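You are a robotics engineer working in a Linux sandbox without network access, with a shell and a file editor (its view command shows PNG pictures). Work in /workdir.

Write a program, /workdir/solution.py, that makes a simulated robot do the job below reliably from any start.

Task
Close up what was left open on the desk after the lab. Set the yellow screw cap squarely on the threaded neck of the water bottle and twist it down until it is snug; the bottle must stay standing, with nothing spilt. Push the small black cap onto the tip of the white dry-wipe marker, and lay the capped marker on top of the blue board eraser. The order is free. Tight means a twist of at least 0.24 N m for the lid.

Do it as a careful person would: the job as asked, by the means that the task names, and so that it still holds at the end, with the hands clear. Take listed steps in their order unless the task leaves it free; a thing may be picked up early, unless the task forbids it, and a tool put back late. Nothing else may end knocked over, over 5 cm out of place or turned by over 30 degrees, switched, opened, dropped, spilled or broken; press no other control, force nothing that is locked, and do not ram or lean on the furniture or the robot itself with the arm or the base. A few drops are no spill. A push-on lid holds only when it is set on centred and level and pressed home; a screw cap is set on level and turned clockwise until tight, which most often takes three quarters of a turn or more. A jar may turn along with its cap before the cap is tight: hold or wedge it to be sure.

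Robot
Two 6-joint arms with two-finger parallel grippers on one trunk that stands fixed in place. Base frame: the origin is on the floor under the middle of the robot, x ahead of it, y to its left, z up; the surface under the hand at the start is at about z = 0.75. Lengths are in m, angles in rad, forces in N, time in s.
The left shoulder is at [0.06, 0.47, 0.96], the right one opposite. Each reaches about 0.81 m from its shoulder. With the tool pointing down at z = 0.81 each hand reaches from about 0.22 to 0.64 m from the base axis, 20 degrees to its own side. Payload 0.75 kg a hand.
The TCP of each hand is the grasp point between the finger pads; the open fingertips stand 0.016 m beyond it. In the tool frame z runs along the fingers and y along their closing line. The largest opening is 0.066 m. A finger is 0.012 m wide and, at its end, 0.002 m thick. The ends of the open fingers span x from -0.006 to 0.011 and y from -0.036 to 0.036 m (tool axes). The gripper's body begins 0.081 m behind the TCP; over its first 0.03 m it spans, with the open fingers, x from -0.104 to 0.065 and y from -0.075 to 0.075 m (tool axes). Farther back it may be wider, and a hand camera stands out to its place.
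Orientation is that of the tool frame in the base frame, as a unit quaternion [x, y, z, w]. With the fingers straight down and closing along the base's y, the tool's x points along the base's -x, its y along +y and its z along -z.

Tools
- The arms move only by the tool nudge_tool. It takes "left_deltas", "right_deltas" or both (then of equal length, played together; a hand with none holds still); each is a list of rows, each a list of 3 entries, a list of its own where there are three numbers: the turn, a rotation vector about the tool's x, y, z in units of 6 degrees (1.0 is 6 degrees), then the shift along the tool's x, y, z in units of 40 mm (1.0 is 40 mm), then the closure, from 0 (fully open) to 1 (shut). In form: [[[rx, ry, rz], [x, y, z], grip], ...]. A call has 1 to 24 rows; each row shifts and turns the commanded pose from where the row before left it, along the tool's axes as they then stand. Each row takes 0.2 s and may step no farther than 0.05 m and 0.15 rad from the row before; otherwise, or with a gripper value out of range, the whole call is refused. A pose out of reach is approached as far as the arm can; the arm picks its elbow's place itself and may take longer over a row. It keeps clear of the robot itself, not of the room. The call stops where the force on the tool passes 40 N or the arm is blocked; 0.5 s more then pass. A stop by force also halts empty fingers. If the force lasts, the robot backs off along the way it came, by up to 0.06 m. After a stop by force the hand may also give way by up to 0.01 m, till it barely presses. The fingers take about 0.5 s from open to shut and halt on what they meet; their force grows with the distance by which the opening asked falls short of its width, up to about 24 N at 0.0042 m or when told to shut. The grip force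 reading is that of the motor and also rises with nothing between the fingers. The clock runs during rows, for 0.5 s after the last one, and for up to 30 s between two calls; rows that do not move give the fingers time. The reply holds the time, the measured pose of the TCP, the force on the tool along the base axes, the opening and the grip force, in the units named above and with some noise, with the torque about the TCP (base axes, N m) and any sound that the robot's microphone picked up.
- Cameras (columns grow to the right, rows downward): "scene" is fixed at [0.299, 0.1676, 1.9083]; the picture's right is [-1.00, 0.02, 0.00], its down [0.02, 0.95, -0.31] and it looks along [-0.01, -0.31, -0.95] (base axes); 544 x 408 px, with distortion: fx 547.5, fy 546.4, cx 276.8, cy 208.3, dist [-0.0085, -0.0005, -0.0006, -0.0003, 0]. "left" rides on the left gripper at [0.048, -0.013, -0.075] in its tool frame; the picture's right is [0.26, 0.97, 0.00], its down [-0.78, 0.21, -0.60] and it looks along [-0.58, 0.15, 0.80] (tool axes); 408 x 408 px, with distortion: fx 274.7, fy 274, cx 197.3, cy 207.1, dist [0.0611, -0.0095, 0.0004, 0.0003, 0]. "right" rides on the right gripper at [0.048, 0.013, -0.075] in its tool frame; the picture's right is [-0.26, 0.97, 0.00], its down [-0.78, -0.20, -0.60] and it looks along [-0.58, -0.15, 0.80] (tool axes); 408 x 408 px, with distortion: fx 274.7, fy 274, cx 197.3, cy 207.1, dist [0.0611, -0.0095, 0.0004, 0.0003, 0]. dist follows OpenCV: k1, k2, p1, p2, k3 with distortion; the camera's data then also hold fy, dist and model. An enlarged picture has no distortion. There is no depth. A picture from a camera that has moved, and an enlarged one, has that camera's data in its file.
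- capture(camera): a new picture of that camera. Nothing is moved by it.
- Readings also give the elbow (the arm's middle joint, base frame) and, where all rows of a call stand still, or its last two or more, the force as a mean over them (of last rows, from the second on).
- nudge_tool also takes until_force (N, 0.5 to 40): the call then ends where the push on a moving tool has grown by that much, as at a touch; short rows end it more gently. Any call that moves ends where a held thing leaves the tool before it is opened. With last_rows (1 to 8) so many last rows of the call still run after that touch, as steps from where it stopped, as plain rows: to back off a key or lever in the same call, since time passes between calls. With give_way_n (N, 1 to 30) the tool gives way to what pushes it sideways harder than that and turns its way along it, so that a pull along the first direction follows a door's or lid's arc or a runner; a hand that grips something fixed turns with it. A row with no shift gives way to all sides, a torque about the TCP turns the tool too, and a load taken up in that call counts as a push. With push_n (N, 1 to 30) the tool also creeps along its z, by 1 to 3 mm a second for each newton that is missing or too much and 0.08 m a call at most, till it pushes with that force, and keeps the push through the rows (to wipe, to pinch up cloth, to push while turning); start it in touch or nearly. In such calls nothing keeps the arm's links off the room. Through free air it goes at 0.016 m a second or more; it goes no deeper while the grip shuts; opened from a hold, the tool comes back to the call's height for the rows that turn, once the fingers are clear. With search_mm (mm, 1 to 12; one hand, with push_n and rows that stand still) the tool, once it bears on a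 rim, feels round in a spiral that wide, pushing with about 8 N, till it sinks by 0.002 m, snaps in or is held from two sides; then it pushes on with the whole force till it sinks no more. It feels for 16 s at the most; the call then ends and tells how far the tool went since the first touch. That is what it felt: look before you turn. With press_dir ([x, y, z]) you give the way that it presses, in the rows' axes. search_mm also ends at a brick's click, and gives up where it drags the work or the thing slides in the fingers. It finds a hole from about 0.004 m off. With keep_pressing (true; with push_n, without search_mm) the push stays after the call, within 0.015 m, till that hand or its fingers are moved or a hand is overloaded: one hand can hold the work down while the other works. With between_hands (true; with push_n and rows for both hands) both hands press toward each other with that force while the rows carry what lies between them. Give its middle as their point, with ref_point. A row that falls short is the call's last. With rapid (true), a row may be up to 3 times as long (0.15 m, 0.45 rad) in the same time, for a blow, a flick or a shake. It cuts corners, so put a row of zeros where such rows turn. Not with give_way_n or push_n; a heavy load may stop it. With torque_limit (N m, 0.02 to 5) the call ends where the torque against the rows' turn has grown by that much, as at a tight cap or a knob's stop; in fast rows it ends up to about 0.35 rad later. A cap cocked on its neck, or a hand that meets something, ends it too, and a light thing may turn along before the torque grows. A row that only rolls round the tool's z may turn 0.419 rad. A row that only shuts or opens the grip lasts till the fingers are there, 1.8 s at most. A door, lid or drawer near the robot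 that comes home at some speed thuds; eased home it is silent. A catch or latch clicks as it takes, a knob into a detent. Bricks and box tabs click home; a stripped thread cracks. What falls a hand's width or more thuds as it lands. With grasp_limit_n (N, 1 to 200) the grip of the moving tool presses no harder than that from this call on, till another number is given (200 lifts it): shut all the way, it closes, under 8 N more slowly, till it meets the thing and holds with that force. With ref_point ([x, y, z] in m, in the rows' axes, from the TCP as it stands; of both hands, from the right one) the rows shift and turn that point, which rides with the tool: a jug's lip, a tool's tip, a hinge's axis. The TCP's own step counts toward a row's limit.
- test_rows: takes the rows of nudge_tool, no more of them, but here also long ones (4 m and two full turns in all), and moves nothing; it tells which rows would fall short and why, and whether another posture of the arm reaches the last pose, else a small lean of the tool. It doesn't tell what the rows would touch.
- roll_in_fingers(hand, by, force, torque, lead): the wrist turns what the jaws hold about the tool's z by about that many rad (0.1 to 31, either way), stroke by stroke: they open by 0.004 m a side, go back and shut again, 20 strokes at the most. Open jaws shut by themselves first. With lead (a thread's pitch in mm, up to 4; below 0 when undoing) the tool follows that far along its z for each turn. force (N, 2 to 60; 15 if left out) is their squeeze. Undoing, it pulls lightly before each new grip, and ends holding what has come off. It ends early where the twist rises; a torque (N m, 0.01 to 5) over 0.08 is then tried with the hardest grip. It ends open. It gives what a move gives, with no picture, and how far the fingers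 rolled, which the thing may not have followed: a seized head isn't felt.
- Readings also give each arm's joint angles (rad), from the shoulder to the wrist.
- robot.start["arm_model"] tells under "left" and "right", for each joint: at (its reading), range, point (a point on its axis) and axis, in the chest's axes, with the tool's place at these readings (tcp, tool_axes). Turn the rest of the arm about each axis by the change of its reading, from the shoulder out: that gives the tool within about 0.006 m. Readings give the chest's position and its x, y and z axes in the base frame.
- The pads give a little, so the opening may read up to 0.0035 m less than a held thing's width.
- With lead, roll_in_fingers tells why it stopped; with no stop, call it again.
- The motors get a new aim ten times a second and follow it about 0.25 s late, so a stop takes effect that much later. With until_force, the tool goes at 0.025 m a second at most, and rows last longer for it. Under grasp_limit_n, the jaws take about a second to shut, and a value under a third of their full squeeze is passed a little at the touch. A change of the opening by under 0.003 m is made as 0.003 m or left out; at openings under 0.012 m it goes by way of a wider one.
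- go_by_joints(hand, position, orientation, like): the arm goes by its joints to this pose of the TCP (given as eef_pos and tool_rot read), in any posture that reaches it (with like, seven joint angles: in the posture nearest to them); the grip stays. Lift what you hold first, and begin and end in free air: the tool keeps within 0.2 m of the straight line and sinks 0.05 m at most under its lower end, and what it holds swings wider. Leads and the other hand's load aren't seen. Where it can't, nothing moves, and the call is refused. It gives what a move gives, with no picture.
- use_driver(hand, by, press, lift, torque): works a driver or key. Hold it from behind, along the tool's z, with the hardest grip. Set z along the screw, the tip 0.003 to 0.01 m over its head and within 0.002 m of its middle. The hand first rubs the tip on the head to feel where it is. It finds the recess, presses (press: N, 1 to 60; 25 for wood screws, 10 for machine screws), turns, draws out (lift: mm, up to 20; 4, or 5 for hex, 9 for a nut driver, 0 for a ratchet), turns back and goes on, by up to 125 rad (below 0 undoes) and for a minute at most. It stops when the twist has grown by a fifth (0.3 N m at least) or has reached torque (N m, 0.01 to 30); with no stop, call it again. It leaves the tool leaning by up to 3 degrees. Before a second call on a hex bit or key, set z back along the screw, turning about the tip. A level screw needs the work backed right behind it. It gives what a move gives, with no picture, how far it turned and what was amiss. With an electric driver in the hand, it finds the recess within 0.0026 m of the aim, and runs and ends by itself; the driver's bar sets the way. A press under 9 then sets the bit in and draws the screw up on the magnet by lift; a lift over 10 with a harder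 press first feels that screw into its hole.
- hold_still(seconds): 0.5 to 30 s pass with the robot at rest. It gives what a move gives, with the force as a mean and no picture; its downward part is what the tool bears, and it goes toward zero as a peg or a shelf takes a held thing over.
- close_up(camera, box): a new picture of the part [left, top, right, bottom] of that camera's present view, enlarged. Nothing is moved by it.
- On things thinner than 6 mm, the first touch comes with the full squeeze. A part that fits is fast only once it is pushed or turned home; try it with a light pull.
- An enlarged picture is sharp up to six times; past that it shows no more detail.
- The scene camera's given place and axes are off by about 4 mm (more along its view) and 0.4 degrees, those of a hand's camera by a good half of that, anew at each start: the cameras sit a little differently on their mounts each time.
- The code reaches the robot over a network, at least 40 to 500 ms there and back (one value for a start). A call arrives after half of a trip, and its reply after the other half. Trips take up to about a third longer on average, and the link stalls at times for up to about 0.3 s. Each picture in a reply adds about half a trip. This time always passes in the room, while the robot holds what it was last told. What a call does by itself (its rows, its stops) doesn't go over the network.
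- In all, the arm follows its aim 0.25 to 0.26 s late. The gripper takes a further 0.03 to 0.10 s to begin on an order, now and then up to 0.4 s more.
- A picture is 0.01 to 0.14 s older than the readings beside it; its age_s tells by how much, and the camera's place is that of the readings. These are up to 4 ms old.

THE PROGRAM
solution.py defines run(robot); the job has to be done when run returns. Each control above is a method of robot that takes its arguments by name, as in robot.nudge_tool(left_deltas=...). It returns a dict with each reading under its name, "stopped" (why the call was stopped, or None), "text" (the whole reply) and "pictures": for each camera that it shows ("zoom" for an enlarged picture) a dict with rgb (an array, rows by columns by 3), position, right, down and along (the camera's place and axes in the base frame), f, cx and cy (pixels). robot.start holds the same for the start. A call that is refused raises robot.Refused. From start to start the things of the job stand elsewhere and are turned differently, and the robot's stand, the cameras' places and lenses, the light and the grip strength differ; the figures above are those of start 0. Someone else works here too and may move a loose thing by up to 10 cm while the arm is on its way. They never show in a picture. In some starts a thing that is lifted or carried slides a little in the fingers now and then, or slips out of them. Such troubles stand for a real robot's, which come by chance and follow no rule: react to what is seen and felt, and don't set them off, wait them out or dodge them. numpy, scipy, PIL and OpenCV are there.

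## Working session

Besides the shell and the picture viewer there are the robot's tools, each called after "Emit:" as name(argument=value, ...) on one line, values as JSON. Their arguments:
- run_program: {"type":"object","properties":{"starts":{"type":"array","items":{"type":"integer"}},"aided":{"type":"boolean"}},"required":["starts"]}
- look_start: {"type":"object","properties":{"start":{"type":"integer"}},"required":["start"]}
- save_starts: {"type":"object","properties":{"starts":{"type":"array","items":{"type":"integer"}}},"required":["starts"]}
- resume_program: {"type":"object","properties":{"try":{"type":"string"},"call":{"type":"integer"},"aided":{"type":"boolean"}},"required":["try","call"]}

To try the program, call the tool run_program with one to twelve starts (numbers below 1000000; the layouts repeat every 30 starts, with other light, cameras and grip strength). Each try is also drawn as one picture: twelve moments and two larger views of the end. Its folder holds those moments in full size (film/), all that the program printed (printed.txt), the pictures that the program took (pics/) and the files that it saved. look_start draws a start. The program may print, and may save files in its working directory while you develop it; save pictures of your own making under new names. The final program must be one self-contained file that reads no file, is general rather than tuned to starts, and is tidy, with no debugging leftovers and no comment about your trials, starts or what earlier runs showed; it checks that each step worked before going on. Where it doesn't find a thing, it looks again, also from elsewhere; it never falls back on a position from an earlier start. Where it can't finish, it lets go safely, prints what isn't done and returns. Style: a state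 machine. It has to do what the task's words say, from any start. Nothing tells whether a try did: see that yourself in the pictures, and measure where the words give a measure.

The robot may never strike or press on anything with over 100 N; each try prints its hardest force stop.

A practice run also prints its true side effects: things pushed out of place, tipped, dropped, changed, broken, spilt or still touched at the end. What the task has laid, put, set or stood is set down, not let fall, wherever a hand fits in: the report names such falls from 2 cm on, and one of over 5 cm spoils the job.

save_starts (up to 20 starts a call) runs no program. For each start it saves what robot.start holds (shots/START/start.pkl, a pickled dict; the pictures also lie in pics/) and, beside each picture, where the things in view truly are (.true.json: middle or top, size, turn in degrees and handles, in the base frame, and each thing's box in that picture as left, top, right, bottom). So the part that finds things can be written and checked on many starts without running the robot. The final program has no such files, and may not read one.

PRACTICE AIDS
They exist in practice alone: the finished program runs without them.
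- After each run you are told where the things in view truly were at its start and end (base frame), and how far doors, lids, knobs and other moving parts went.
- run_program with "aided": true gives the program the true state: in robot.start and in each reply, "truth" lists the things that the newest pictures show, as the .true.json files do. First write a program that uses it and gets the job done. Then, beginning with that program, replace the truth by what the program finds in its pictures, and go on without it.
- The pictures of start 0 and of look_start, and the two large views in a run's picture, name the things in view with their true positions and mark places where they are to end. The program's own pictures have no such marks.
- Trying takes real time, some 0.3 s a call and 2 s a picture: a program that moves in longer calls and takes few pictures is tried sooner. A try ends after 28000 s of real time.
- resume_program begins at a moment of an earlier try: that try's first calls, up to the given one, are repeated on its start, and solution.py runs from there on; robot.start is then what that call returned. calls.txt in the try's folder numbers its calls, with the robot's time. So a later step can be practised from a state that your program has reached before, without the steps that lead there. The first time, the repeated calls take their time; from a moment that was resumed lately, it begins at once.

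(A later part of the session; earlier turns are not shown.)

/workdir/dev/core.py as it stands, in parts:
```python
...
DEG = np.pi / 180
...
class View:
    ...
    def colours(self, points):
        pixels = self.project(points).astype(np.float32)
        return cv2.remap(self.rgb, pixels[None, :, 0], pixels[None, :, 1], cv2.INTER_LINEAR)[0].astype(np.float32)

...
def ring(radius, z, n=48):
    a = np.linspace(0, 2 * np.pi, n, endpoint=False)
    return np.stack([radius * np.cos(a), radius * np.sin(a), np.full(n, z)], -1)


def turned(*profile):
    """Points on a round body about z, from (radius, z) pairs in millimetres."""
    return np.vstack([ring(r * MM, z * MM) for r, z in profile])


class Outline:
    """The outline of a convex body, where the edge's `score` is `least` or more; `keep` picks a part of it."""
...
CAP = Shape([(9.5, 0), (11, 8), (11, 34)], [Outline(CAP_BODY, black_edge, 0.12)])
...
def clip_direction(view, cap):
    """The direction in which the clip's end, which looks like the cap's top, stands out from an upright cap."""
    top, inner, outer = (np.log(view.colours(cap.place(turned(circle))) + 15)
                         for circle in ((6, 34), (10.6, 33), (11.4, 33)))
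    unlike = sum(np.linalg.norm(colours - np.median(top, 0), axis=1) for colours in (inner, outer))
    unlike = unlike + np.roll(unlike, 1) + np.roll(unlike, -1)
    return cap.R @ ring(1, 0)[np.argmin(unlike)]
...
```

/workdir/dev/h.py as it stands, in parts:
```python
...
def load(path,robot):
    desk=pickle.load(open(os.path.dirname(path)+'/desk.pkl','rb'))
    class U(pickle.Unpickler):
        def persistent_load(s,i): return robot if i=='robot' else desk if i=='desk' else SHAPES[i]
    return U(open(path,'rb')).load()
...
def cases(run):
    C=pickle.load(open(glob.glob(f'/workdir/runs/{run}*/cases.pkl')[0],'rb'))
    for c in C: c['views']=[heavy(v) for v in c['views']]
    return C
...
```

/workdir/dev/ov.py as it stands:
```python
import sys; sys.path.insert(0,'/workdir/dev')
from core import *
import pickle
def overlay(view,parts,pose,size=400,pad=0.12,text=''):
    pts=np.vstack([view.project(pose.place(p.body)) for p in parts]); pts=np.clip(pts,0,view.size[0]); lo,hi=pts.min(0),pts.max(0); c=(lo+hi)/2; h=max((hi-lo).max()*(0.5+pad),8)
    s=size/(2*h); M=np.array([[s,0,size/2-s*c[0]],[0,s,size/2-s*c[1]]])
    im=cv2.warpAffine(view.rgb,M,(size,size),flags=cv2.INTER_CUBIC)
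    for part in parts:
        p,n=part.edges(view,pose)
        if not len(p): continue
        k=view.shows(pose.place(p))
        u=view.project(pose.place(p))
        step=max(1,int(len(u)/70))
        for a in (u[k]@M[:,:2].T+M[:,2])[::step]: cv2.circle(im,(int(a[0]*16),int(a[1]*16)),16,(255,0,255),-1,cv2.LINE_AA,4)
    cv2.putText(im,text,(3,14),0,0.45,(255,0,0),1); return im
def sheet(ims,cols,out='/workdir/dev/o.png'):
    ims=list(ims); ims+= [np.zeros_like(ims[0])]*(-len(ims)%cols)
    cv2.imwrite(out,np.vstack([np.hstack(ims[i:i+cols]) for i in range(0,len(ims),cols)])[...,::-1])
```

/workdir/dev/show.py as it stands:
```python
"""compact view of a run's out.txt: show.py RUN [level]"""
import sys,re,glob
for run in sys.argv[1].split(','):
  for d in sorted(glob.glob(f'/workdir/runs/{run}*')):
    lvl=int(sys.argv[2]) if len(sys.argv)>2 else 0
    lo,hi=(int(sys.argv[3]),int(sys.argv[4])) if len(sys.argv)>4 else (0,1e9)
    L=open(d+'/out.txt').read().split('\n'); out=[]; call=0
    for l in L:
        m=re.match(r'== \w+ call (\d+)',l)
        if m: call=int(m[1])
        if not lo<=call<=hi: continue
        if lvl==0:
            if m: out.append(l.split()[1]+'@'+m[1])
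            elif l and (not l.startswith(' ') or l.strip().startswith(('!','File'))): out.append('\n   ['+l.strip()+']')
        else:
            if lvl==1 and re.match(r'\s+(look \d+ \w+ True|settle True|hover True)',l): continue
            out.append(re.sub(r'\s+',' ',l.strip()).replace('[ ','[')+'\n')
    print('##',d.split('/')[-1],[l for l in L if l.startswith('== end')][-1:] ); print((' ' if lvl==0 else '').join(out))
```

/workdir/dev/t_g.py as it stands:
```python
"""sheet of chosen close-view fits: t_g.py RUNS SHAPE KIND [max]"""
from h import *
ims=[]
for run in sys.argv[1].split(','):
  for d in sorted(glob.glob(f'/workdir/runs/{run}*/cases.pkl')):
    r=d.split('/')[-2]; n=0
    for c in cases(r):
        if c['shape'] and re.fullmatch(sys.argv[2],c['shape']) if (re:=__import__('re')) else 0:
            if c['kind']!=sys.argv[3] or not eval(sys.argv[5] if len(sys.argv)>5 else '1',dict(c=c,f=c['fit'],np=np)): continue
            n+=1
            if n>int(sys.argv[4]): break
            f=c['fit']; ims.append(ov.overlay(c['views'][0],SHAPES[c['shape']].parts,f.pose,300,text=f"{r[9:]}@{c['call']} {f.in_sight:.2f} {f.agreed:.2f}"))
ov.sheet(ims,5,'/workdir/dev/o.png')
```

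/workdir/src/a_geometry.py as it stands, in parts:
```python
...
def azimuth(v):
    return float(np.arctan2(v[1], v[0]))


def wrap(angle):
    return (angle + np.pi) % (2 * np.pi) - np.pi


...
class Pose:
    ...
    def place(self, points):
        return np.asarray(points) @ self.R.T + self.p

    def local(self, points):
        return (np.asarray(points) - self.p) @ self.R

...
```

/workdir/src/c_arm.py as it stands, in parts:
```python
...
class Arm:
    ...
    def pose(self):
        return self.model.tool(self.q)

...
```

View /workdir/dev/o.png

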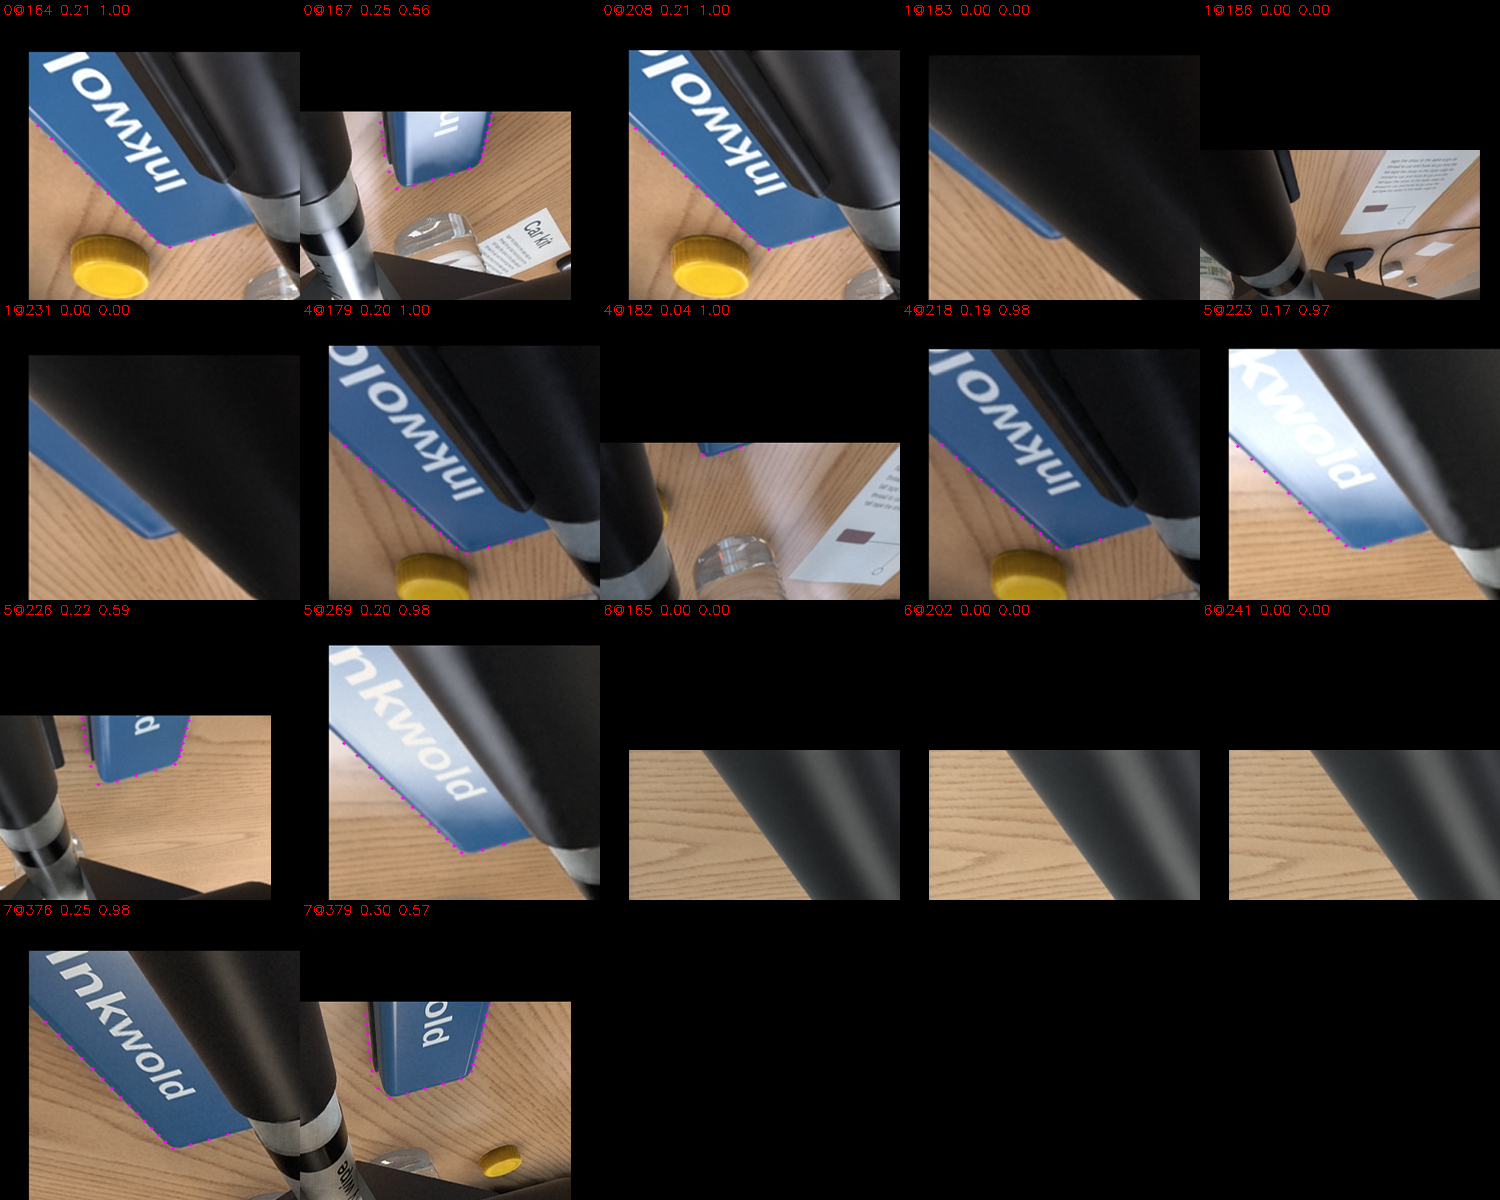

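```bash
cd /workdir/dev; python3 t_g.py 020_start4,020_start5,020_start7 'MARKER|CAPPED_MARKER' fit_resting 6 '(c["call"] in (132,148,250,23,40,54,393,20,37,68,71,129))'; python3 show.py 020_start5 2 16 63 | grep -v "^found\|truth" | head -50; python3 show.py 020_start7 2 75 96 | head -40; python3 show.py 020_start0 2 226 226
```

```text
## 020_start5 ['== end call 460 t 607.1 real 1059']
== lay_down call 16 t 20.7 real 35
marker pick p[0.553, -0.146, 0.768] lean15 az45 q[1.1 0.1 0.8 2.9] | put p[0.551, -0.282, 0.768] lean15 az112 q[1.2 0.3 1.1 1.3]
look 19 right True [0.43 -0.02 0.17] [0.2 -0.11 -0.07]
fit 20 fit_resting [-0.95 -0.27 0. ] [0. 0. -0.03] 0.79 0.80
look 22 right True [0.33 -0.25 -0.02] [-0. -0.03 0.05]
fit 23 fit_resting [0.84 0.66 0. ] [0. 0. -0.09] 0.77 0.77
lay_down: the marker is not where it was
== recover call 23 t 32.6 real 50
== survey call 23 t 32.6 real 50
look 27 right True [0.05 -0.22 -0.13] [0.11 0.02 0.06]
look 29 right True [0.16 0.08 0.38] [-0.04 0.08 0.07]
look 31 right True [-0.21 0.22 -0.35] [0.01 0. -0.02]
look 33 right True [-0.13 -0.02 -0.36] [-0.07 -0. -0.05]
== lay_down call 33 t 52.9 real 78
marker pick p[0.554, -0.146, 0.768] lean15 az45 q[1.1 0.1 0.8 2.9] | put p[0.551, -0.282, 0.768] lean15 az112 q[1.2 0.3 1.1 1.3]
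look 36 right True [0.21 -0.35 -0.03] [0.04 -0.01 -0.03]
fit 37 fit_resting [-0.72 0.6 0. ] [0. 0. -0.25] 0.79 0.79
look 39 right True [-0.28 0.32 -0.14] [0.05 0.04 0.04]
fit 40 fit_resting [0.39 -0.06 0. ] [0. 0. -0.06] 0.77 0.81
lay_down: the marker is not where it was
== recover call 40 t 65.3 real 94
== survey call 40 t 65.3 real 94
look 44 right True [-0.07 -0.27 0. ] [0.07 0.03 0.01]
look 46 right True [0.1 0.23 0.18] [-0.03 0.07 0.07]
look 48 right True [-0.04 0.14 -0.09] [0.01 -0.12 -0.05]
look 50 right True [-0.02 0.08 -0.26] [-0.04 -0. -0.07]
== lay_down call 50 t 85.4 real 123
marker pick p[0.554, -0.146, 0.768] lean15 az45 q[1.1 0.1 0.8 2.9] | put p[0.551, -0.282, 0.768] lean15 az112 q[1.2 0.3 1.1 1.3]
look 53 right True [0.11 -0.28 0.05] [0.02 -0.05 0.02]
fit 54 fit_resting [-0.18 0.37 0. ] [0. 0. -0.07] 0.79 0.78
lay_down: the marker is not where it was
== recover call 54 t 95.1 real 136
== survey call 54 t 95.1 real 136
look 57 right True [-0.08 -0.23 -0.07] [0.03 0.05 0.02]
look 59 right True [0.22 0.16 0.26] [-0.06 0.04 0.08]
look 61 right True [-0.01 0.14 -0.17] [0.03 -0.04 -0.06]
look 63 right True [-0.08 0.13 -0.1 ] [-0.05 -0.02 -0.06]
== lay_down call 63 t 114.3 real 166
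marker pick p[0.553, -0.146, 0.768] lean15 az45 q[1.1 0.1 0.8 2.9] | put p[0.551, -0.282, 0.768] lean15 az112 q[1.2 0.3 1.1 1.3]
look 66 right True [0.19 -0.17 0.3 ] [0.04 -0.07 -0.03]
fit 67 fit_resting [-0.33 0.46 0. ] [0. 0. -0.07] 0.80 0.79
look 69 right True [-0.03 0.24 -0.26] [0.04 0.04 0.06]
fit 70 fit_resting [0.21 -0.04 0. ] [0. 0. -0.03] 0.78 0.79
settle True in 11 82 err [-0.47 0.57 -0.59] [0.17 0.47 0.14] F [-5.7, -2.4, 3.0] T [-0.24, 0.23, 0.02] w 0.0329
grip 83 0.0155 28.5
fit 85 sight_in_hand [0.94 1.72 -2.64] [1.94 -1.91 -0.76] 0.47 0.87
in hand True moved [1.86 0.28 0.18] [-0.18 2.73 0.74] middle [573.11 -127.09 792.47] tilt 88.1 az 44
look 87 right True [-0.36 -0.3 -0.1 ] [-0.04 -0.07 0.08]
fit 88 sight_in_hand [0.17 0.08 0.16] [-0.16 -0.05 0.16] 0.47 0.88
## 020_start7 ['== end call 573 t 794.1 real 1315']
== set_cap_on call 75 t 103.0 real 158
look 77 right True [0.16 0.28 0.25] [-0.04 -0.08 0.1 ]
fit 78 fit_resting [0.55 0.4 0. ] [0. 0. 0.] 1.00 0.77
look 81 right True [-0.27 -0.72 0.53] [0.06 -0.09 0.04]
fit 82 fit_resting [-0.62 0.13 0. ] [0. 0. 0.] 1.00 0.51
look 84 right True [0.32 -0.01 -0.57] [-0.01 0.03 -0.06]
fit 85 fit_resting [0.09 -0.12 0. ] [0. 0. 0.] 1.00 0.55
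settle True in 7 93 err [0.67 -0.26 -0.23] [-0.32 -0.05 -0.15] F [-1.3, -2.0, 4.1] T [-0.27, 0.31, -0.03] w 0.0376
grip 94 0.0205 27.6
fit 96 sight_in_hand [-0.35 1.48 -0.87] [0.8 -0.57 0.01] 0.65 0.89
in hand True moved [-0.52 1.26 0.85] [-0.16 -0.97 0.01] middle [375.3 -115.31 813.38] tilt 1.3 az -168
truth marker cap [0.384, -0.127, 0.815] yaw -45.0 tilt 1 [0.797, 0.832]
set_cap_on: the fingers hold the marker cap by its clip
== recover call 96 t 129.7 real 197
look 98 right True [-0.03 0.15 0.35] [0.04 -0.09 0.07]
fit 99 sight_in_hand [-0.01 -0.01 -0.02] [-0.01 0.02 -0. ] 0.65 0.89
in hand True moved [0.01 0. 0.02] [-0.01 0.01 0. ] middle [374.16 -116.76 812.32] tilt 0.5 az 118
truth marker cap [0.383, -0.128, 0.813] yaw -45.0 tilt 1 [0.796, 0.83]
hover True in 4 103 err [1.98 1.1 4.1 ] [0.49 -0.42 -0.07] F [8.1, 8.7, -2.3] T [-0.07, 0.01, 0.07] w 0.0205
truth marker cap [0.382, -0.13, 0.767] yaw -45.0 tilt 0 [0.75, 0.784]
believed [373.67 -117.88 767. ]

## 020_start0 ['== end call 392 t 677.8 real 2636']
== shift_bottle call 226 t 374.1 real 602
bottle pick p[0.313, -0.366, 0.959] lean0 az-150 q[2.2 -0. 1.2 -0.1] | put p[0.383, -0.142, 0.959] lean0 az-150 q[1.4 0. 1.4 0.3]
look 230 right True [0.04 -0.14 -0.06] [0.03 -0.05 0.07]
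fit 231 fit_resting [-0.29 0.95 0. ] [0. 0. -0.] 1.00 0.98
look 233 right True [-0.12 -0.13 -0.12] [0. 0.05 0.03]
fit 234 fit_resting [0.01 -0.24 0. ] [0. 0. 0.] 1.00 0.92
settle True in 2 237 err [0.39 0.19 0. ] [0.11 -0.03 0.12] F [-2.0, -0.4, 3.9] T [0.04, -0.06, -0.04] w 0.0478
grip 238 0.0262 24.0
fit 240 sight_in_hand [0.32 0.16 -2.15] [0. -0. -0.] 0.64 0.91
in hand True moved [-0.34 -0.02 2.15] [-0. -0. 0.] middle [311.03 -365.75 869.47] tilt 0.5 az -153
truth bottle [0.317, -0.364, 0.871] yaw -38.0 tilt 1 [0.764, 0.979]
! 242 stopped in row 5 (right hand): the held thing left the tool; the commanded pose is now the measured one ['stopped in row 5 (right hand): the held thing left the tool; the commanded pose is now the measured one']
shift_bottle: the right arm was stopped: stopped in row 5 (right hand): the held thing left the tool; the commanded pose is now the measured one
```

View /workdir/dev/o.png

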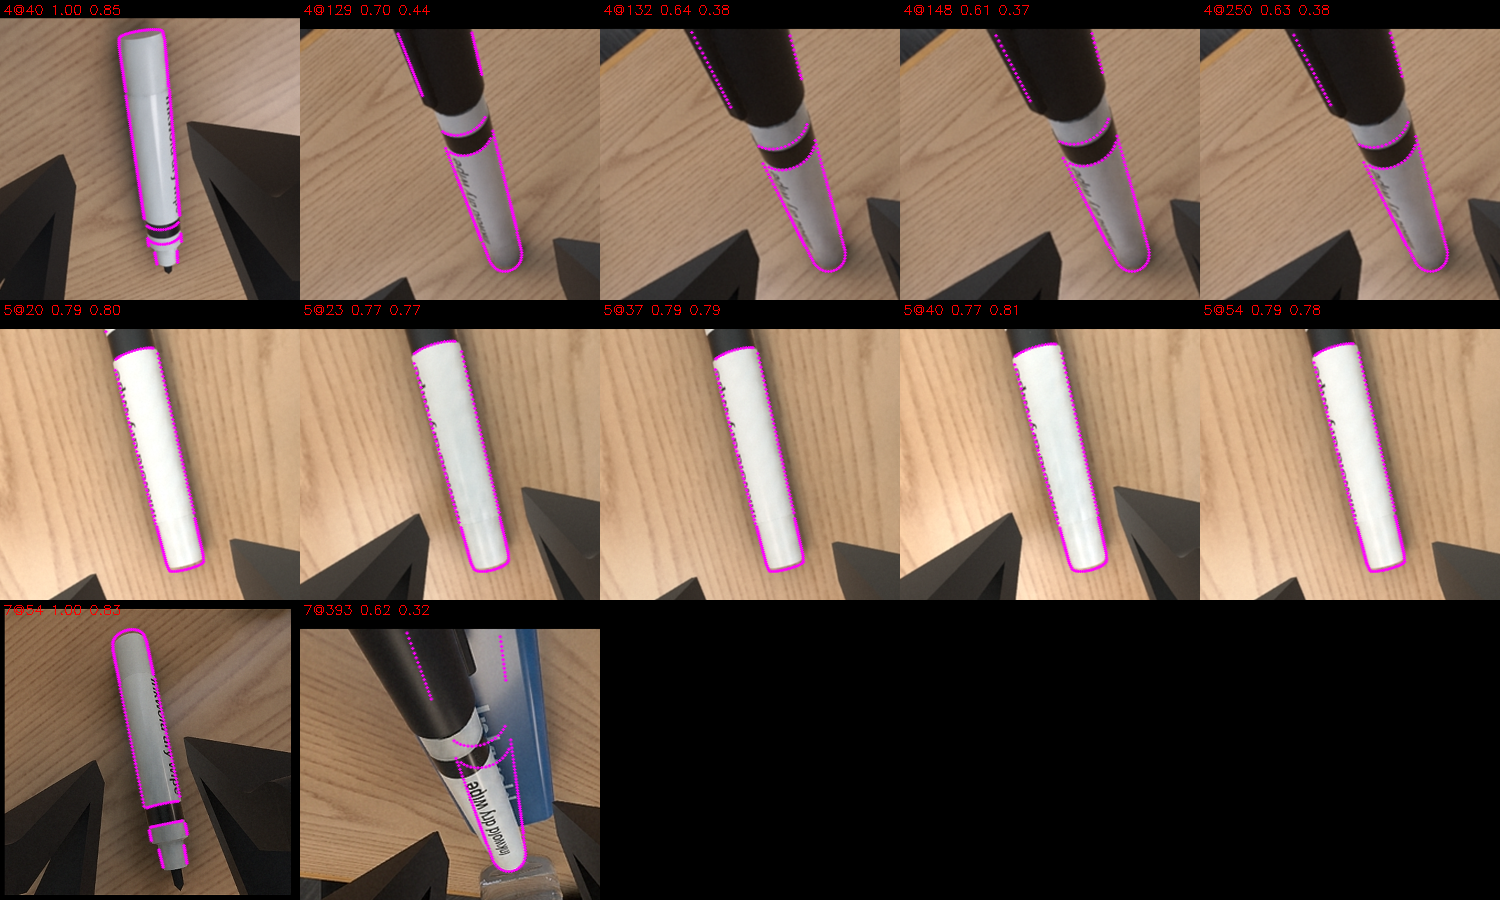

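```bash
cd /workdir/dev; python3 - <<'EOF'
from h import *
log=pickle.load(open('/workdir/runs/020_start0/log.pkl','rb'))
for i in range(238,247):
    n,k,r=log[i]
    print(i,n,len(k.get('right_deltas',[])),r.get('time'),r.get('right_eef_pos'),r.get('right_width'),r.get('right_force'),r.get('right_finger_force'),[ (t['centre'],t['yaw'],t['tilt']) for t in r.get('truth',[]) if t['name']=='water bottle'] if r.get('pictures') else '')
ims=[]
for run in ('020_start7','020_start0','020_start1','020_start4','020_start5','020_start6'):
    out=[]
    for c in cases(run):
        if c['shape']=='CAP' and c['kind']=='fit_resting':
            d=clip_direction(c['views'][0],c['fit'].pose); out.append('%d:%d/%d'%(c['call'],azimuth(d)/DEG,c['truth']['marker cap']['yaw']))
            if len(out)<=(5 if run=='020_start7' else 1): ims.append(ov.overlay(c['views'][0],CAP.parts+[Outline(np.array([c['fit'].pose.R.T@d*.011+[a,b,.034] for a in (-1e-4,1e-4) for b in (-1e-4,1e-4)]),None,0)],c['fit'].pose,300,pad=.25,text=run[9:]+' '+out[-1]))
    print(run,out)
ov.sheet(ims,5)
EOF
python3 show.py 020_start7 2 358 358 | tail -22
```

```text
238 nudge_tool 3 397.0 [0.3194, -0.3617, 0.9591] 0.0262 [2.5, 0.2, 8.3] 24.0 
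239 nudge_tool 3 398.6 [0.319, -0.3609, 0.9743] 0.0262 [2.2, 0.2, -14.2] 23.6 
240 close_up 0 None None None None None [([0.317, -0.364, 0.871], -38.0, 1)]
241 nudge_tool 10 402.2 [0.4411, -0.2051, 0.9773] 0.025 [-15.7, -11.5, -0.4] 23.9 
242 nudge_tool 5 404.6 [0.3896, -0.1337, 0.9809] 0.0 [1.8, 0.4, 1.0] 18.8 
243 nudge_tool 2 406.0 [0.3893, -0.1333, 0.981] 0.0 [6.5, 5.6, 0.9] 19.0 
244 nudge_tool 3 407.8 [0.3893, -0.1333, 0.9811] 0.016 [5.4, 6.8, 1.7] 0.1 
245 nudge_tool 5 409.8 [0.3886, -0.1341, 1.0106] 0.016 [-0.2, -0.1, -8.9] 0.0 
246 nudge_tool 11 412.9 [0.2729, -0.3277, 1.1235] 0.016 [10.4, 7.0, 5.3] 0.0 
020_start7 ['78:67/-45', '82:-44/-45', '85:-44/-45', '119:172/-45', '123:-45/-45', '126:-44/-45', '160:172/-42', '164:-44/-42', '167:-44/-42', '195:172/-41', '199:-44/-41', '202:-44/-41', '234:172/-40', '238:-37/-40', '241:-37/-40', '271:172/-39', '275:-37/-39', '278:-37/-39', '305:172/-38', '309:-37/-38', '312:-37/-38']
020_start0 ['79:-45/-45', '83:-45/-45', '86:-45/-45']
020_start1 ['72:67/-45', '76:-44/-45', '79:-44/-45']
020_start4 ['69:-45/-45', '73:-45/-45', '76:-44/-45']
020_start5 ['136:120/-45', '141:-44/-45', '144:-44/-45']
020_start6 ['87:149/-45', '92:-52/-45', '95:-67/-45']
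look 365 right True [-0.03 0.1 -0.13] [0.01 0.06 -0.01]
fit 366 fit_resting [0.03 -0.09 0. ] [0. 0. 0.] 0.61 0.66
settle True in 2 369 err [-0.15 0.34 0.24] [0.12 0.17 0.02] F [-9.1, -4.0, 4.7] T [-0.01, -0.23, -0.18] w 0.0327
grip 370 0.0156 27.6
fit 372 sight_in_hand [3.16 0.69 -3.54] [0.3 -0.25 -0.01] 0.45 0.92
in hand True moved [-1.24 -0.28 4.4 ] [0.17 0.25 0.25] middle [556.15 -301.26 860.32] tilt 0.8 az -96
truth marker [0.563, -0.313, 0.858] yaw -137.0 tilt 1 [0.797, 0.919]
look 375 right True [-0.34 -0.1 -0.27] [-0.12 -0.17 -0.03]
fit 376 fit_resting [0.94 -0.82 0. ] [0. 0. 0.12] 0.25 0.98
look 378 right True [0.24 0.2 -0.04] [-0.04 0.02 -0.04]
fit 379 fit_resting [1.04 1.62 0. ] [0. 0. -0.08] 0.30 0.57
look 381 right True [0.28 0.23 0.43] [0.07 -0.2 0.03]
fit 382 sight_in_hand [-0.61 -0.2 -0.15] [-0.01 0.12 0.17] 0.45 0.98
in hand True moved [-0.34 -0.07 0.6 ] [-0.09 -0.12 -0.14] middle [417.74 -199.9 827.94] tilt 90.1 az 6
truth marker [0.423, -0.211, 0.829] yaw -84.0 tilt 90 [0.817, 0.841]
hover True in 3 385 err [0.82 0.39 1.52] [0.29 -0.28 -0.1 ] F [17.0, 10.0, 0.6] T [-0.2, 0.13, 0.1] w 0.0156
truth marker [0.423, -0.208, 0.787] yaw -88.0 tilt 89 [0.777, 0.797]
believed [418.42 -201.26 786.5 ]
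look 392 right True [-0.57 -0.38 -0.33] [-0.06 0.13 -0.07]
fit 393 fit_resting [2.59 4.75 0. ] [0. 0. -4.07] 0.62 0.32
lay_on_eraser: the marker is not where it was
```

View /workdir/dev/o.png

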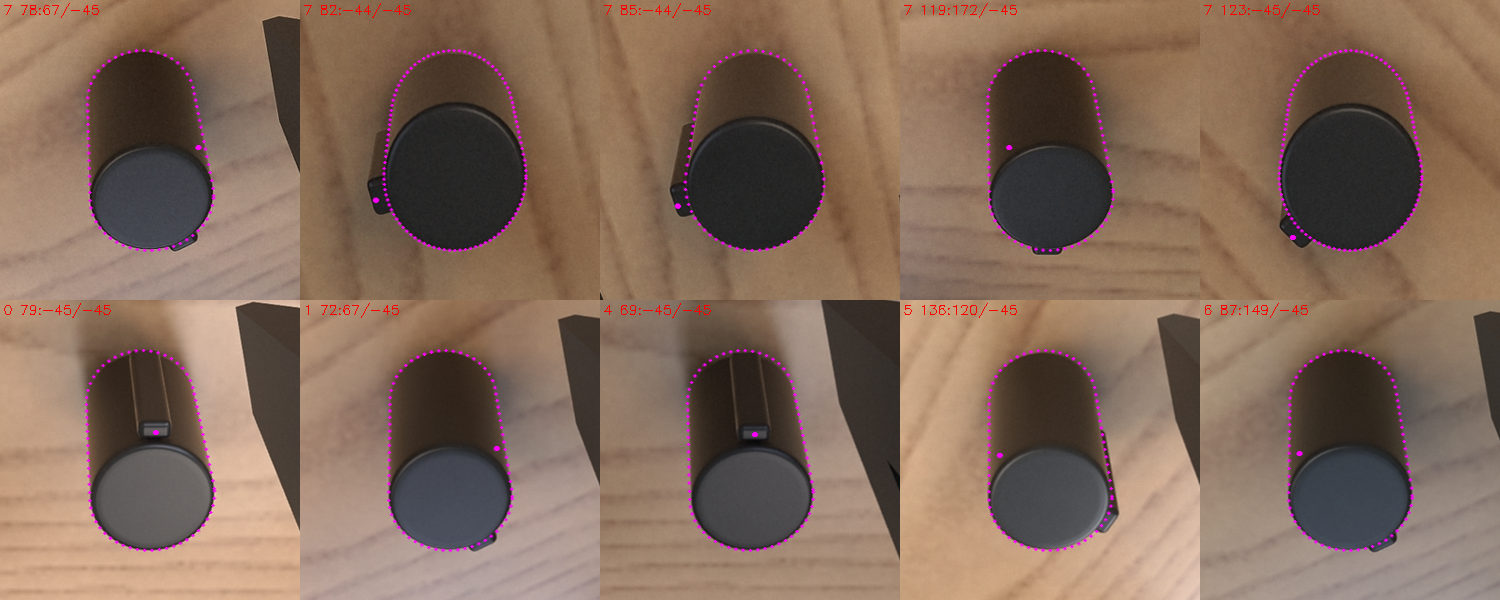

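```bash
cd /workdir/dev; python3 - <<'EOF'
from h import *
C=[]
for run in ('019_start0','019_start1','019_start2','020_start7','020_start0','020_start1','020_start4','020_start5','020_start6'):
    for c in cases(run):
        if c['shape']=='CAP' and c['kind']=='fit_resting' and c['fit'].agreed>.4: C.append(c)
        if run=='020_start0' and c['kind']=='survey': print(c['call'],c['truth']['water bottle']['centre'],c['truth']['water bottle']['yaw'])
def cd(view,cap,rings,mode):
    top,*rest=(np.log(view.colours(cap.place(turned(circle)))+15) for circle in [(6,34)]+rings)
    u=np.array([np.linalg.norm(c-np.median(top,0),axis=1) for c in rest])
    if mode>=1:
        # leave out samples that the cap's top hides
        eye=cap.local(view.pose.p)
        for k,circle in enumerate(rings):
            p=turned(circle); d=eye-p; hit=p+d*(0.034-p[:,2:])/d[:,2:]
            u[k][np.hypot(hit[:,0],hit[:,1])<.0093]=np.nan
        u=np.nan_to_num(np.nanmean(u,0),nan=9)
    else: u=u.sum(0)
    u=u+np.roll(u,1)+np.roll(u,-1)
    return cap.R@ring(1,0)[np.argmin(u)]
for rings in ([(10.6,33),(11.4,33)],[(10.6,32),(11.2,32)],[(11,32)],[(11,32.5)],[(10.6,32.5)],[(11.2,31.5)],[(10.8,32),(11.4,32)],[(10.4,32.5),(11,32.5)],[(11.5,32)],[(11.5,31)]):
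    e=np.array([abs(wrap(azimuth(cd(c['views'][0],c['fit'].pose,rings,0))-c['truth']['marker cap']['yaw']*DEG))/DEG for c in C])
    print(rings,len(e),(e>25).sum(),np.sort(e)[-8:].round())
EOF
```

```text
16 [0.316, -0.365, 0.856] -38.0
192 [0.316, -0.365, 0.856] -38.0
254 [0.404, -0.182, 0.857] -59.0
265 [0.403, -0.184, 0.857] -72.0
391 [0.317, -0.368, 0.856] -74.0
[(10.6, 33), (11.4, 33)] 42 10 [143. 145. 147. 148. 149. 149. 165. 165.]
[(10.6, 32), (11.2, 32)] 42 1 [ 3.  3.  3.  3.  4.  4.  4. 37.]
[(11, 32)] 42 3 [ 3.  3.  4.  4.  5. 30. 30. 37.]
[(11, 32.5)] 42 3 [  3.   3.   4.   4.   4.  30.  37. 165.]
[(10.6, 32.5)] 42 1 [ 3.  3.  3.  4.  4.  4.  5. 37.]
[(11.2, 31.5)] 42 1 [ 3.  4.  4.  7. 15. 23. 23. 30.]
[(10.8, 32), (11.4, 32)] 42 2 [  3.   3.   3.   4.   4.  15.  30. 148.]
[(10.4, 32.5), (11, 32.5)] 42 0 [ 3.  3.  3.  3.  4.  4.  4. 22.]
[(11.5, 32)] 42 8 [ 30.  30.  30. 147. 148. 149. 149. 165.]
[(11.5, 31)] 42 3 [  5.  15.  15.  15.  23.  30.  30. 165.]
```

View /workdir/runs/020_start0/film.png

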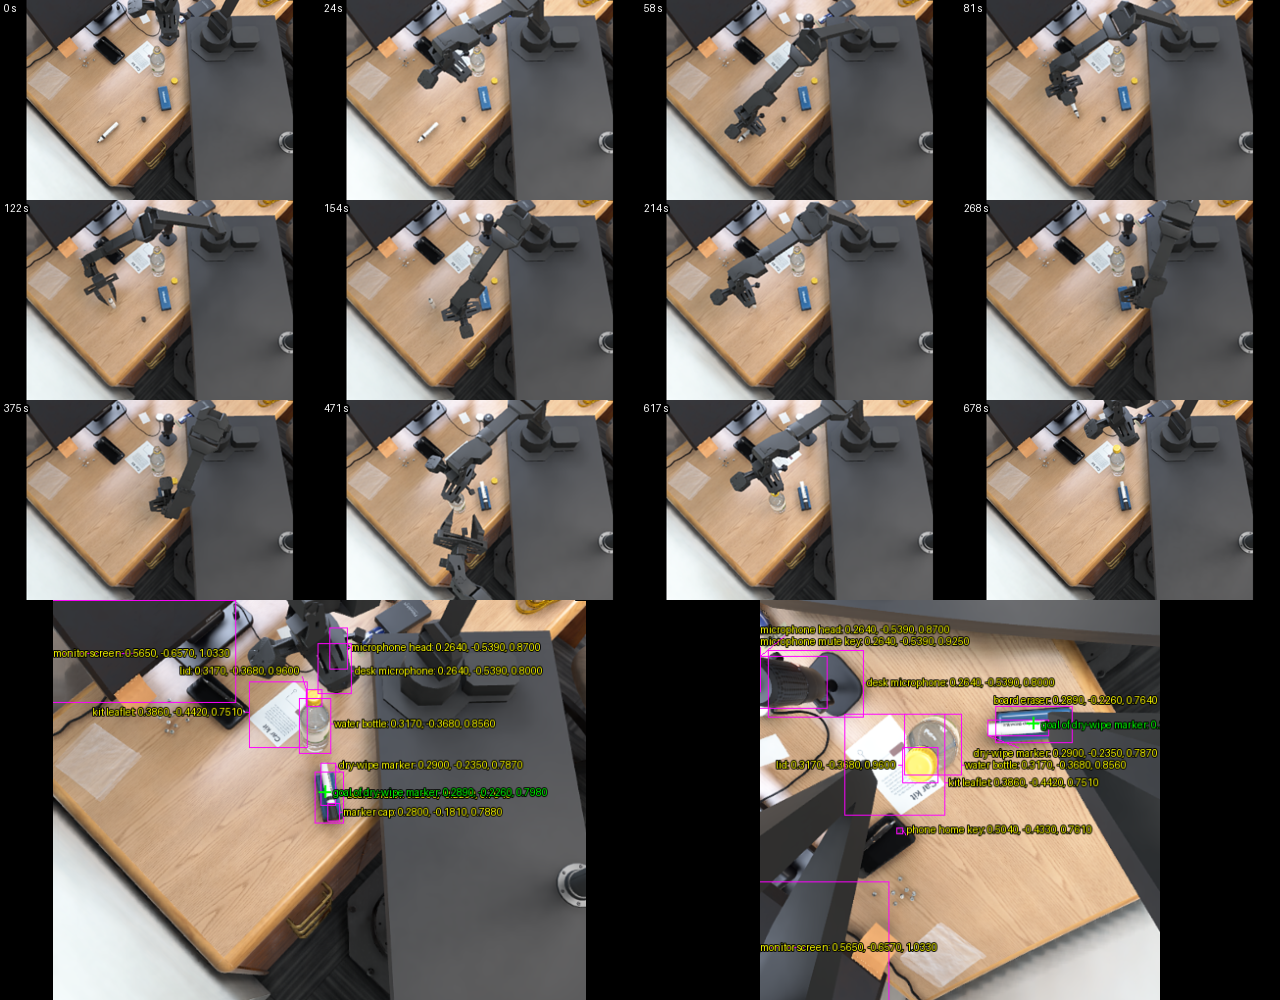

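```bash
cd /workdir/dev; cat > t_s.py <<'EOF'
"""in-hand slides per run"""
import sys,glob,re
for run in sys.argv[1].split(','):
  for d in sorted(glob.glob(f'/workdir/runs/{run}*')):
    st='';out=[];first=True
    for l in open(d+'/out.txt'):
        m=re.match(r'== (\w+) call (\d+)',l)
        if m: st=m[1]+'@'+m[2]
        if l.strip().startswith('grip'): first=True
        m=re.match(r'\s+in hand (\w+) moved \[(.*?)\] \[(.*?)\]',l)
        if m:
            v=[float(x) for x in m[2].split()]; r=[float(x) for x in m[3].split()]
            n=sum(x*x for x in v)**.5; a=sum(x*x for x in r)**.5
            if m[1]=='False': out.append(st+' UNSEEN')
            elif (not first and (n>1.2 or a>1.5)) or (first and (n>3.5 or a>5)): out.append('%s%s %s %s'%(st,' 1st' if first else '',[round(x,1) for x in v],[round(x) for x in r]))
            first=False
    print(d.split('/')[-1],'; '.join(out))
EOF
python3 t_s.py 018,019,020; python3 show.py 020_start0 2 355 355; python3 show.py 020_start5 2 283 283
```

```text
018_start3 
019_start0 stand_up@52 [1.8, -0.1, 1.8] [0, 0, 0]; set_cap_on@89 [2.0, -0.1, -2.5] [2, 0, 0]; set_cap_on@89 [0.5, 0.1, -1.1] [0, -1, 0]; lay_down@188 [1.4, 0.3, -3.3] [0, 1, 0]; lay_on_eraser@233 1st [1.4, 0.1, -3.5] [0, 3, 0]; lay_on_eraser@273 1st [1.0, 0.1, -3.4] [0, 3, 0]; lay_on_eraser@320 1st [1.5, 0.0, -3.2] [0, 3, 0]; lay_on_eraser@358 1st [1.8, 0.3, -3.2] [0, 3, 0]; recover@416 [1.3, -0.0, 0.9] [0, -2, 0]; lay_on_eraser@439 1st [2.0, 0.3, -3.5] [0, 3, -1]; lay_on_eraser@564 1st [1.5, 0.3, -3.4] [0, 3, 0]; recover@585 [0.2, 0.2, -0.8] [0, -2, -1]; lay_on_eraser@611 1st [2.2, 0.3, -3.3] [0, 3, -1]; recover@722 [0.1, 0.2, -1.4] [0, -2, -1]
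019_start1 lay_down@12 [0.5, -0.0, 2.3] [0, 3, 0]; stand_up@40 [2.4, 0.3, -2.2] [0, -4, 0]; set_cap_on@73 [1.0, 0.0, 1.8] [0, -2, 0]; recover@446 [1.3, 0.3, 0.2] [0, -1, 0]; recover@528 [1.2, 0.4, -0.1] [0, 0, 0]
019_start2 lay_down@16 [0.5, 0.1, 1.4] [0, 3, 0]; stand_up@53 UNSEEN; set_cap_on@82 [-0.1, -0.0, -0.2] [0, -2, 0]; set_cap_on@82 [0.0, -0.0, -0.2] [0, -2, 0]; set_cap_on@82 [0.0, -0.0, -0.2] [0, -2, 0]; set_lid_on@423 [0.4, 0.1, -0.4] [0, -2, 0]; recover@649 [0.1, 0.1, 1.9] [0, -2, 0]; recover@689 [0.1, 0.0, 3.2] [0, -2, 0]; recover@727 [0.1, 0.1, 1.6] [0, -1, 0]; recover@932 [0.0, -0.0, 2.6] [0, -2, 0]; finish@972 [0.1, 0.1, 1.4] [0, -1, 0]
020_start0 stand_up@49 1st [-2.4, -0.4, 2.6] [0, 2, 0]; stand_up@49 [-0.6, 0.0, 3.3] [0, 3, 0]; recover@167 [1.6, 0.1, -2.2] [0, -1, 0]; lay_on_eraser@192 [1.7, 0.1, -3.9] [0, 1, 0]; set_lid_on@285 [0.1, 0.0, 2.0] [0, -1, 0]
020_start1 stand_up@40 1st [-2.7, -0.4, 2.4] [0, 2, 0]; stand_up@40 [0.2, -0.6, 3.1] [0, 2, 1]; set_cap_on@69 [1.3, -0.2, -1.3] [1, 2, 0]; recover@186 [-1.6, -0.0, 3.2] [0, -1, 0]; recover@234 [0.4, -0.1, 1.8] [0, -1, 0]; recover@275 [0.5, -0.1, 3.2] [0, -2, 0]; recover@325 [2.1, 1.3, -2.9] [0, 0, 0]; recover@370 [-0.2, -0.1, 5.5] [0, -2, 0]; recover@419 [-0.5, -0.0, 3.4] [0, -1, 0]; recover@466 [1.6, 1.2, -3.3] [0, 0, 0]; recover@511 [-2.6, -0.8, 9.6] [0, -2, 0]
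020_start4 stand_up@40 1st [-3.5, -0.4, 3.2] [0, 2, 0]
020_start5 stand_up@101 [1.7, 0.4, -1.0] [0, -2, 0]; lay_on_eraser@201 1st [3.7, 1.7, -5.4] [1, 2, 1]; recover@226 [-0.4, 0.0, 4.2] [0, -3, 0]; lay_on_eraser@249 [-3.2, -0.7, 4.4] [0, -1, 0]; shift_bottle@283 1st [-1.2, -0.4, 4.9] [0, 0, 0]; shift_bottle@283 [1.2, 0.2, 1.1] [0, 0, 0]; set_lid_on@329 [0.6, 0.2, 2.8] [0, 0, 0]
020_start6 stand_up@52 [2.4, 0.4, -2.5] [0, -4, -1]; lay_on_eraser@146 1st [-2.1, -0.5, 3.5] [0, 0, 0]; lay_on_eraser@185 1st [-1.9, -0.6, 3.6] [0, 0, 0]; lay_on_eraser@225 1st [-2.3, -0.4, 3.8] [0, 0, 0]; lay_on_eraser@266 1st [-1.8, -0.4, 3.9] [0, 0, 0]; lay_on_eraser@305 1st [-1.9, -0.4, 3.4] [0, 0, 0]; lay_on_eraser@352 1st [-1.4, -0.4, 3.5] [0, 0, 0]; lay_on_eraser@390 1st [-2.1, -0.4, 3.6] [0, 0, 0]; lay_on_eraser@432 1st [-1.6, -0.4, 3.5] [0, -1, 0]; lay_on_eraser@473 1st [-1.4, -0.4, 4.5] [0, -1, 0]
020_start7 stand_up@48 1st [-3.0, -0.4, 3.4] [0, 2, 0]; stand_up@48 [2.3, 0.3, -2.3] [0, -4, 0]; lay_on_eraser@358 1st [-1.2, -0.3, 4.4] [0, 0, 0]
## 020_start0 ['== end call 392 t 677.8 real 2636']
== shift_bottle call 355 t 611.0 real 2567
bottle pick p[0.399, -0.185, 0.959] lean0 az-150 q[1.5 0. 1.3 0.2] | put p[0.313, -0.366, 0.959] lean0 az-150 q[2.2 -0. 1.2 -0.1]
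look 358 right True [-0.09 0.05 -0.07] [-0.05 0.08 -0. ]
fit 359 fit_resting [-0.04 0.7 0. ] [0. 0. 0.] 1.00 0.68
look 361 right True [-0.03 -0.22 -0.42] [0. 0.04 -0.03]
fit 362 fit_resting [-0.07 -0.1 0. ] [0. 0. -0.] 1.00 0.78
settle True in 3 366 err [0.08 0.07 -0.68] [-0.29 0.06 -0.11] F [3.2, 2.0, 6.6] T [-0.21, 0.39, 0.01] w 0.0474
grip 367 0.0291 23.8
fit 369 sight_in_hand [0.03 0.11 -0.4 ] [0. -0. 0.] 0.58 0.88
in hand True moved [-0.08 0.08 0.4 ] [-0. -0. -0.] middle [396.48 -185.93 869.06] tilt 0.3 az 60
truth bottle [0.403, -0.185, 0.867] yaw -74.0 tilt 0 [0.76, 0.974]
look 372 right True [-0.45 -0.35 -0.23] [0.03 -0.06 0.05]
fit 373 sight_in_hand [-0.01 -0.02 0.04] [0. -0. -0.] 0.58 0.87
in hand True moved [0.02 -0.01 -0.04] [-0. -0. 0.] middle [311.88 -364.65 875.39] tilt 1.1 az -119
truth bottle [0.318, -0.363, 0.873] yaw -73.0 tilt 1 [0.766, 0.98]
hover True in 3 376 err [0.62 -0.3 4.38] [0.39 -0.9 0.17] F [5.4, 0.8, -3.9] T [0.26, -0.38, 0.01] w 0.0291
truth bottle [0.317, -0.368, 0.856] yaw -74.0 tilt 0 [0.75, 0.963]
believed [311.33 -368.99 859. ]
look 381 right True [0.47 0.11 0.44] [0.04 -0.03 -0.01]
fit 382 fit_resting [-0.87 -0.34 0. ] [0. 0. -0.] 1.00 0.69

## 020_start5 ['== end call 460 t 607.1 real 1059']
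== shift_bottle call 283 t 389.4 real 618
bottle pick p[0.402, -0.35, 0.959] lean0 az-150 q[1.8 -0. 1.2 -0.2] | put p[0.383, -0.142, 0.959] lean0 az-150 q[1.4 0. 1.4 0.3]
look 286 right True [-0.08 0.31 -0.15] [-0.02 0.02 0.02]
fit 287 fit_resting [0.26 0.2 0. ] [0. 0. 0.] 1.00 0.99
look 289 right True [-0.22 -0.25 -0.11] [-0.07 -0.02 0.01]
fit 290 fit_resting [0.2 -0.01 0. ] [0. 0. -0.] 1.00 0.89
settle True in 2 293 err [-0.11 -0.22 -0.55] [-0.07 -0.01 -0.08] F [-3.4, -0.3, 3.8] T [-0.05, 0.21, 0.0] w 0.0477
grip 294 0.0259 27.8
fit 296 sight_in_hand [1.23 0.24 -4.89] [0. -0. 0.] 0.61 0.84
in hand True moved [-1.19 -0.43 4.89] [-0. -0. -0.] middle [400.52 -351.64 864.9 ] tilt 0.2 az -66
truth bottle [0.401, -0.335, 0.87] yaw -14.0 tilt 0 [0.763, 0.976]
look 299 right True [0.03 0.05 0.08] [0.07 -0.08 -0.04]
fit 300 sight_in_hand [-1.18 -0.42 -1.15] [-0. -0. 0.] 0.69 0.99
in hand True moved [1.23 0.23 1.15] [0. -0. -0.] middle [378.92 -142.67 864.41] tilt 0.2 az 85
truth bottle [0.381, -0.127, 0.867] yaw -15.0 tilt 0 [0.76, 0.973]
hover True in 3 303 err [-0.01 0.01 2.05] [0.14 -0.27 0.02] F [-2.4, -2.7, -12.0] T [0.21, -0.31, 0.03] w 0.0255
truth bottle [0.383, -0.129, 0.856] yaw -15.0 tilt 0 [0.75, 0.963]
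believed [380.01 -145.22 856.5 ]
look 308 right True [0.14 0.28 -0.24] [-0.02 0.04 0.07]
fit 309 fit_resting [0.44 0.1 0. ] [0. 0. -0.] 1.00 0.95
```

```bash
cd /workdir; sed -n '236,246p' runs/020_start0/calls.txt | cut -c1-200; cat > solution.py <<'EOF'
import sys; sys.path.insert(0,'/workdir/dev')
from h import *
def run(robot):
    log=pickle.load(open('/workdir/runs/020_start0/log.pkl','rb'))
    def see(tag,r=None):
        p=robot.capture(camera='right')
        t=[t for t in p['truth'] if t['name']=='water bottle']
        print(tag,r and (r['right_eef_pos'],r['right_width'],r['right_force'],r['stopped']),[(x['centre'],x['tilt'],x['foot_top_z']) for x in t])
    see('after 241',robot.start)
    robot.capture(camera='scene')
    for row in log[242][1]['right_deltas'][:4]:
        see('row',robot.nudge_tool(right_deltas=[row]))
EOF
```

```text
236 393.8 s nudge_tool
237 395.2 s nudge_tool
238 397.0 s nudge_tool
239 398.6 s nudge_tool
240 399.0 s close_up
241 402.2 s nudge_tool
242 404.6 s nudge_tool
243 406.0 s nudge_tool
244 407.8 s nudge_tool
245 409.8 s nudge_tool
246 412.9 s nudge_tool
```

Emit:
resume_program(try="020_start0", call=241, aided=true)

```text
start 0: the program ran to its end; ended at 412 s after 10 calls; force stops 0; side effects: spare water tipped; spilled 196 ml or g; spare water was pushed out of place; something was spilt; picture: runs/021_start0/film.png
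truly, at the start (base frame, m): dry-wipe marker middle [0.541, -0.073, 0.758], turned -45.0 degrees; board eraser middle [0.289, -0.225, 0.764], turned 99.0 degrees; water bottle middle [0.316, -0.365, 0.856], turned -38.0 degrees; microphone mute key middle [0.264, -0.539, 0.925], slid to -0.0 (shut 0.0, open 0.002); microphone head middle [0.264, -0.539, 0.87], turned to -0.0 degrees (shut 0.0, open 35.0); lid middle [0.241, -0.311, 0.756], turned -45.0 degrees
truly, at the end (base frame, m): dry-wipe marker middle [0.29, -0.235, 0.787], turned 10.0 degrees; board eraser middle [0.289, -0.226, 0.764], turned 99.0 degrees; water bottle middle [0.403, -0.116, 0.782], turned 29.0 degrees; marker cap middle [0.28, -0.181, 0.788], turned -170.0 degrees; lid middle [0.241, -0.311, 0.756], turned -45.0 degrees; kit leaflet middle [0.386, -0.442, 0.751], its own corners [[0.296, -0.453, 0.75], [0.366, -0.531, 0.751], [0.476, -0.432, 0.75], [0.406, -0.354, 0.75]], 100% lying open; top left desk drawer middle [0.503, -0.165, 0.614], slid to 0.0 (shut 0.0, open 0.4); microphone mute key middle [0.264, -0.539, 0.925], slid to -0.0 (shut 0.0, open 0.002); pen middle [0.534, -0.488, 0.765], turned -42.0 degrees; microphone head middle [0.264, -0.539, 0.87], turned to -0.0 degrees (shut 0.0, open 35.0); mobile phone middle [0.55, -0.479, 0.755], turned -45.0 degrees
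truly, parts that move: microphone mute key slides from 0 (shut) to 2 (open) mm: -0 at the start, -0 to -0 on the way, -0 at the end; microphone head turns from 0 (shut) to 35 (open) degrees: -0 at the start, -0 to -0 on the way, -0 at the end; monitor screen turns from 0 (shut) to 15 (open) degrees: -0 at the start, -0 to -0 on the way, -0 at the end; phone home key slides from 0 (shut) to 2 (open) mm: -0 at the start, -0 to -0 on the way, -0 at the end; top left desk drawer slides from 0 (shut) to 400 (open) mm: 0 at the start, 0 to 0 on the way, 0 at the end; middle left desk drawer slides from 0 (shut) to 400 (open) mm: 0 at the start, 0 to 0 on the way, 0 at the end; top right desk drawer slides from 0 (shut) to 400 (open) mm: 0 at the start, 0 to 0 on the way, 0 at the end; blue car rear right wheel turns from 0 (shut) to 360 (open) degrees: 2.1 at the start, 2.1 to 2.1 on the way, 2.1 at the end
after 241 ([0.4409, -0.2051, 0.9772], 0.025, [-13.9, -11.6, -0.3], None) [([0.42, -0.222, 0.859], 15, [0.747, 0.971])]
row ([0.4304, -0.1895, 0.9781], 0.0252, [2.2, 1.2, 0.5], None) [([0.414, -0.207, 0.859], 13, [0.747, 0.971])]
row ([0.4158, -0.1674, 0.9805], 0.0, [1.3, 0.9, 1.4], 'stopped in row 1 (right hand): the held thing left the tool; the commanded pose is now the measured one') [([0.416, -0.19, 0.858], 18, [0.745, 0.971])]
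row ([0.4021, -0.1519, 0.9809], 0.0, [-8.5, -9.4, -4.8], None) [([0.402, -0.116, 0.782], 90, [0.737, 0.827])]
row ([0.3891, -0.1338, 0.9843], 0.0, [-12.9, -12.8, -5.9], None) [([0.403, -0.116, 0.782], 90, [0.737, 0.827])]
```

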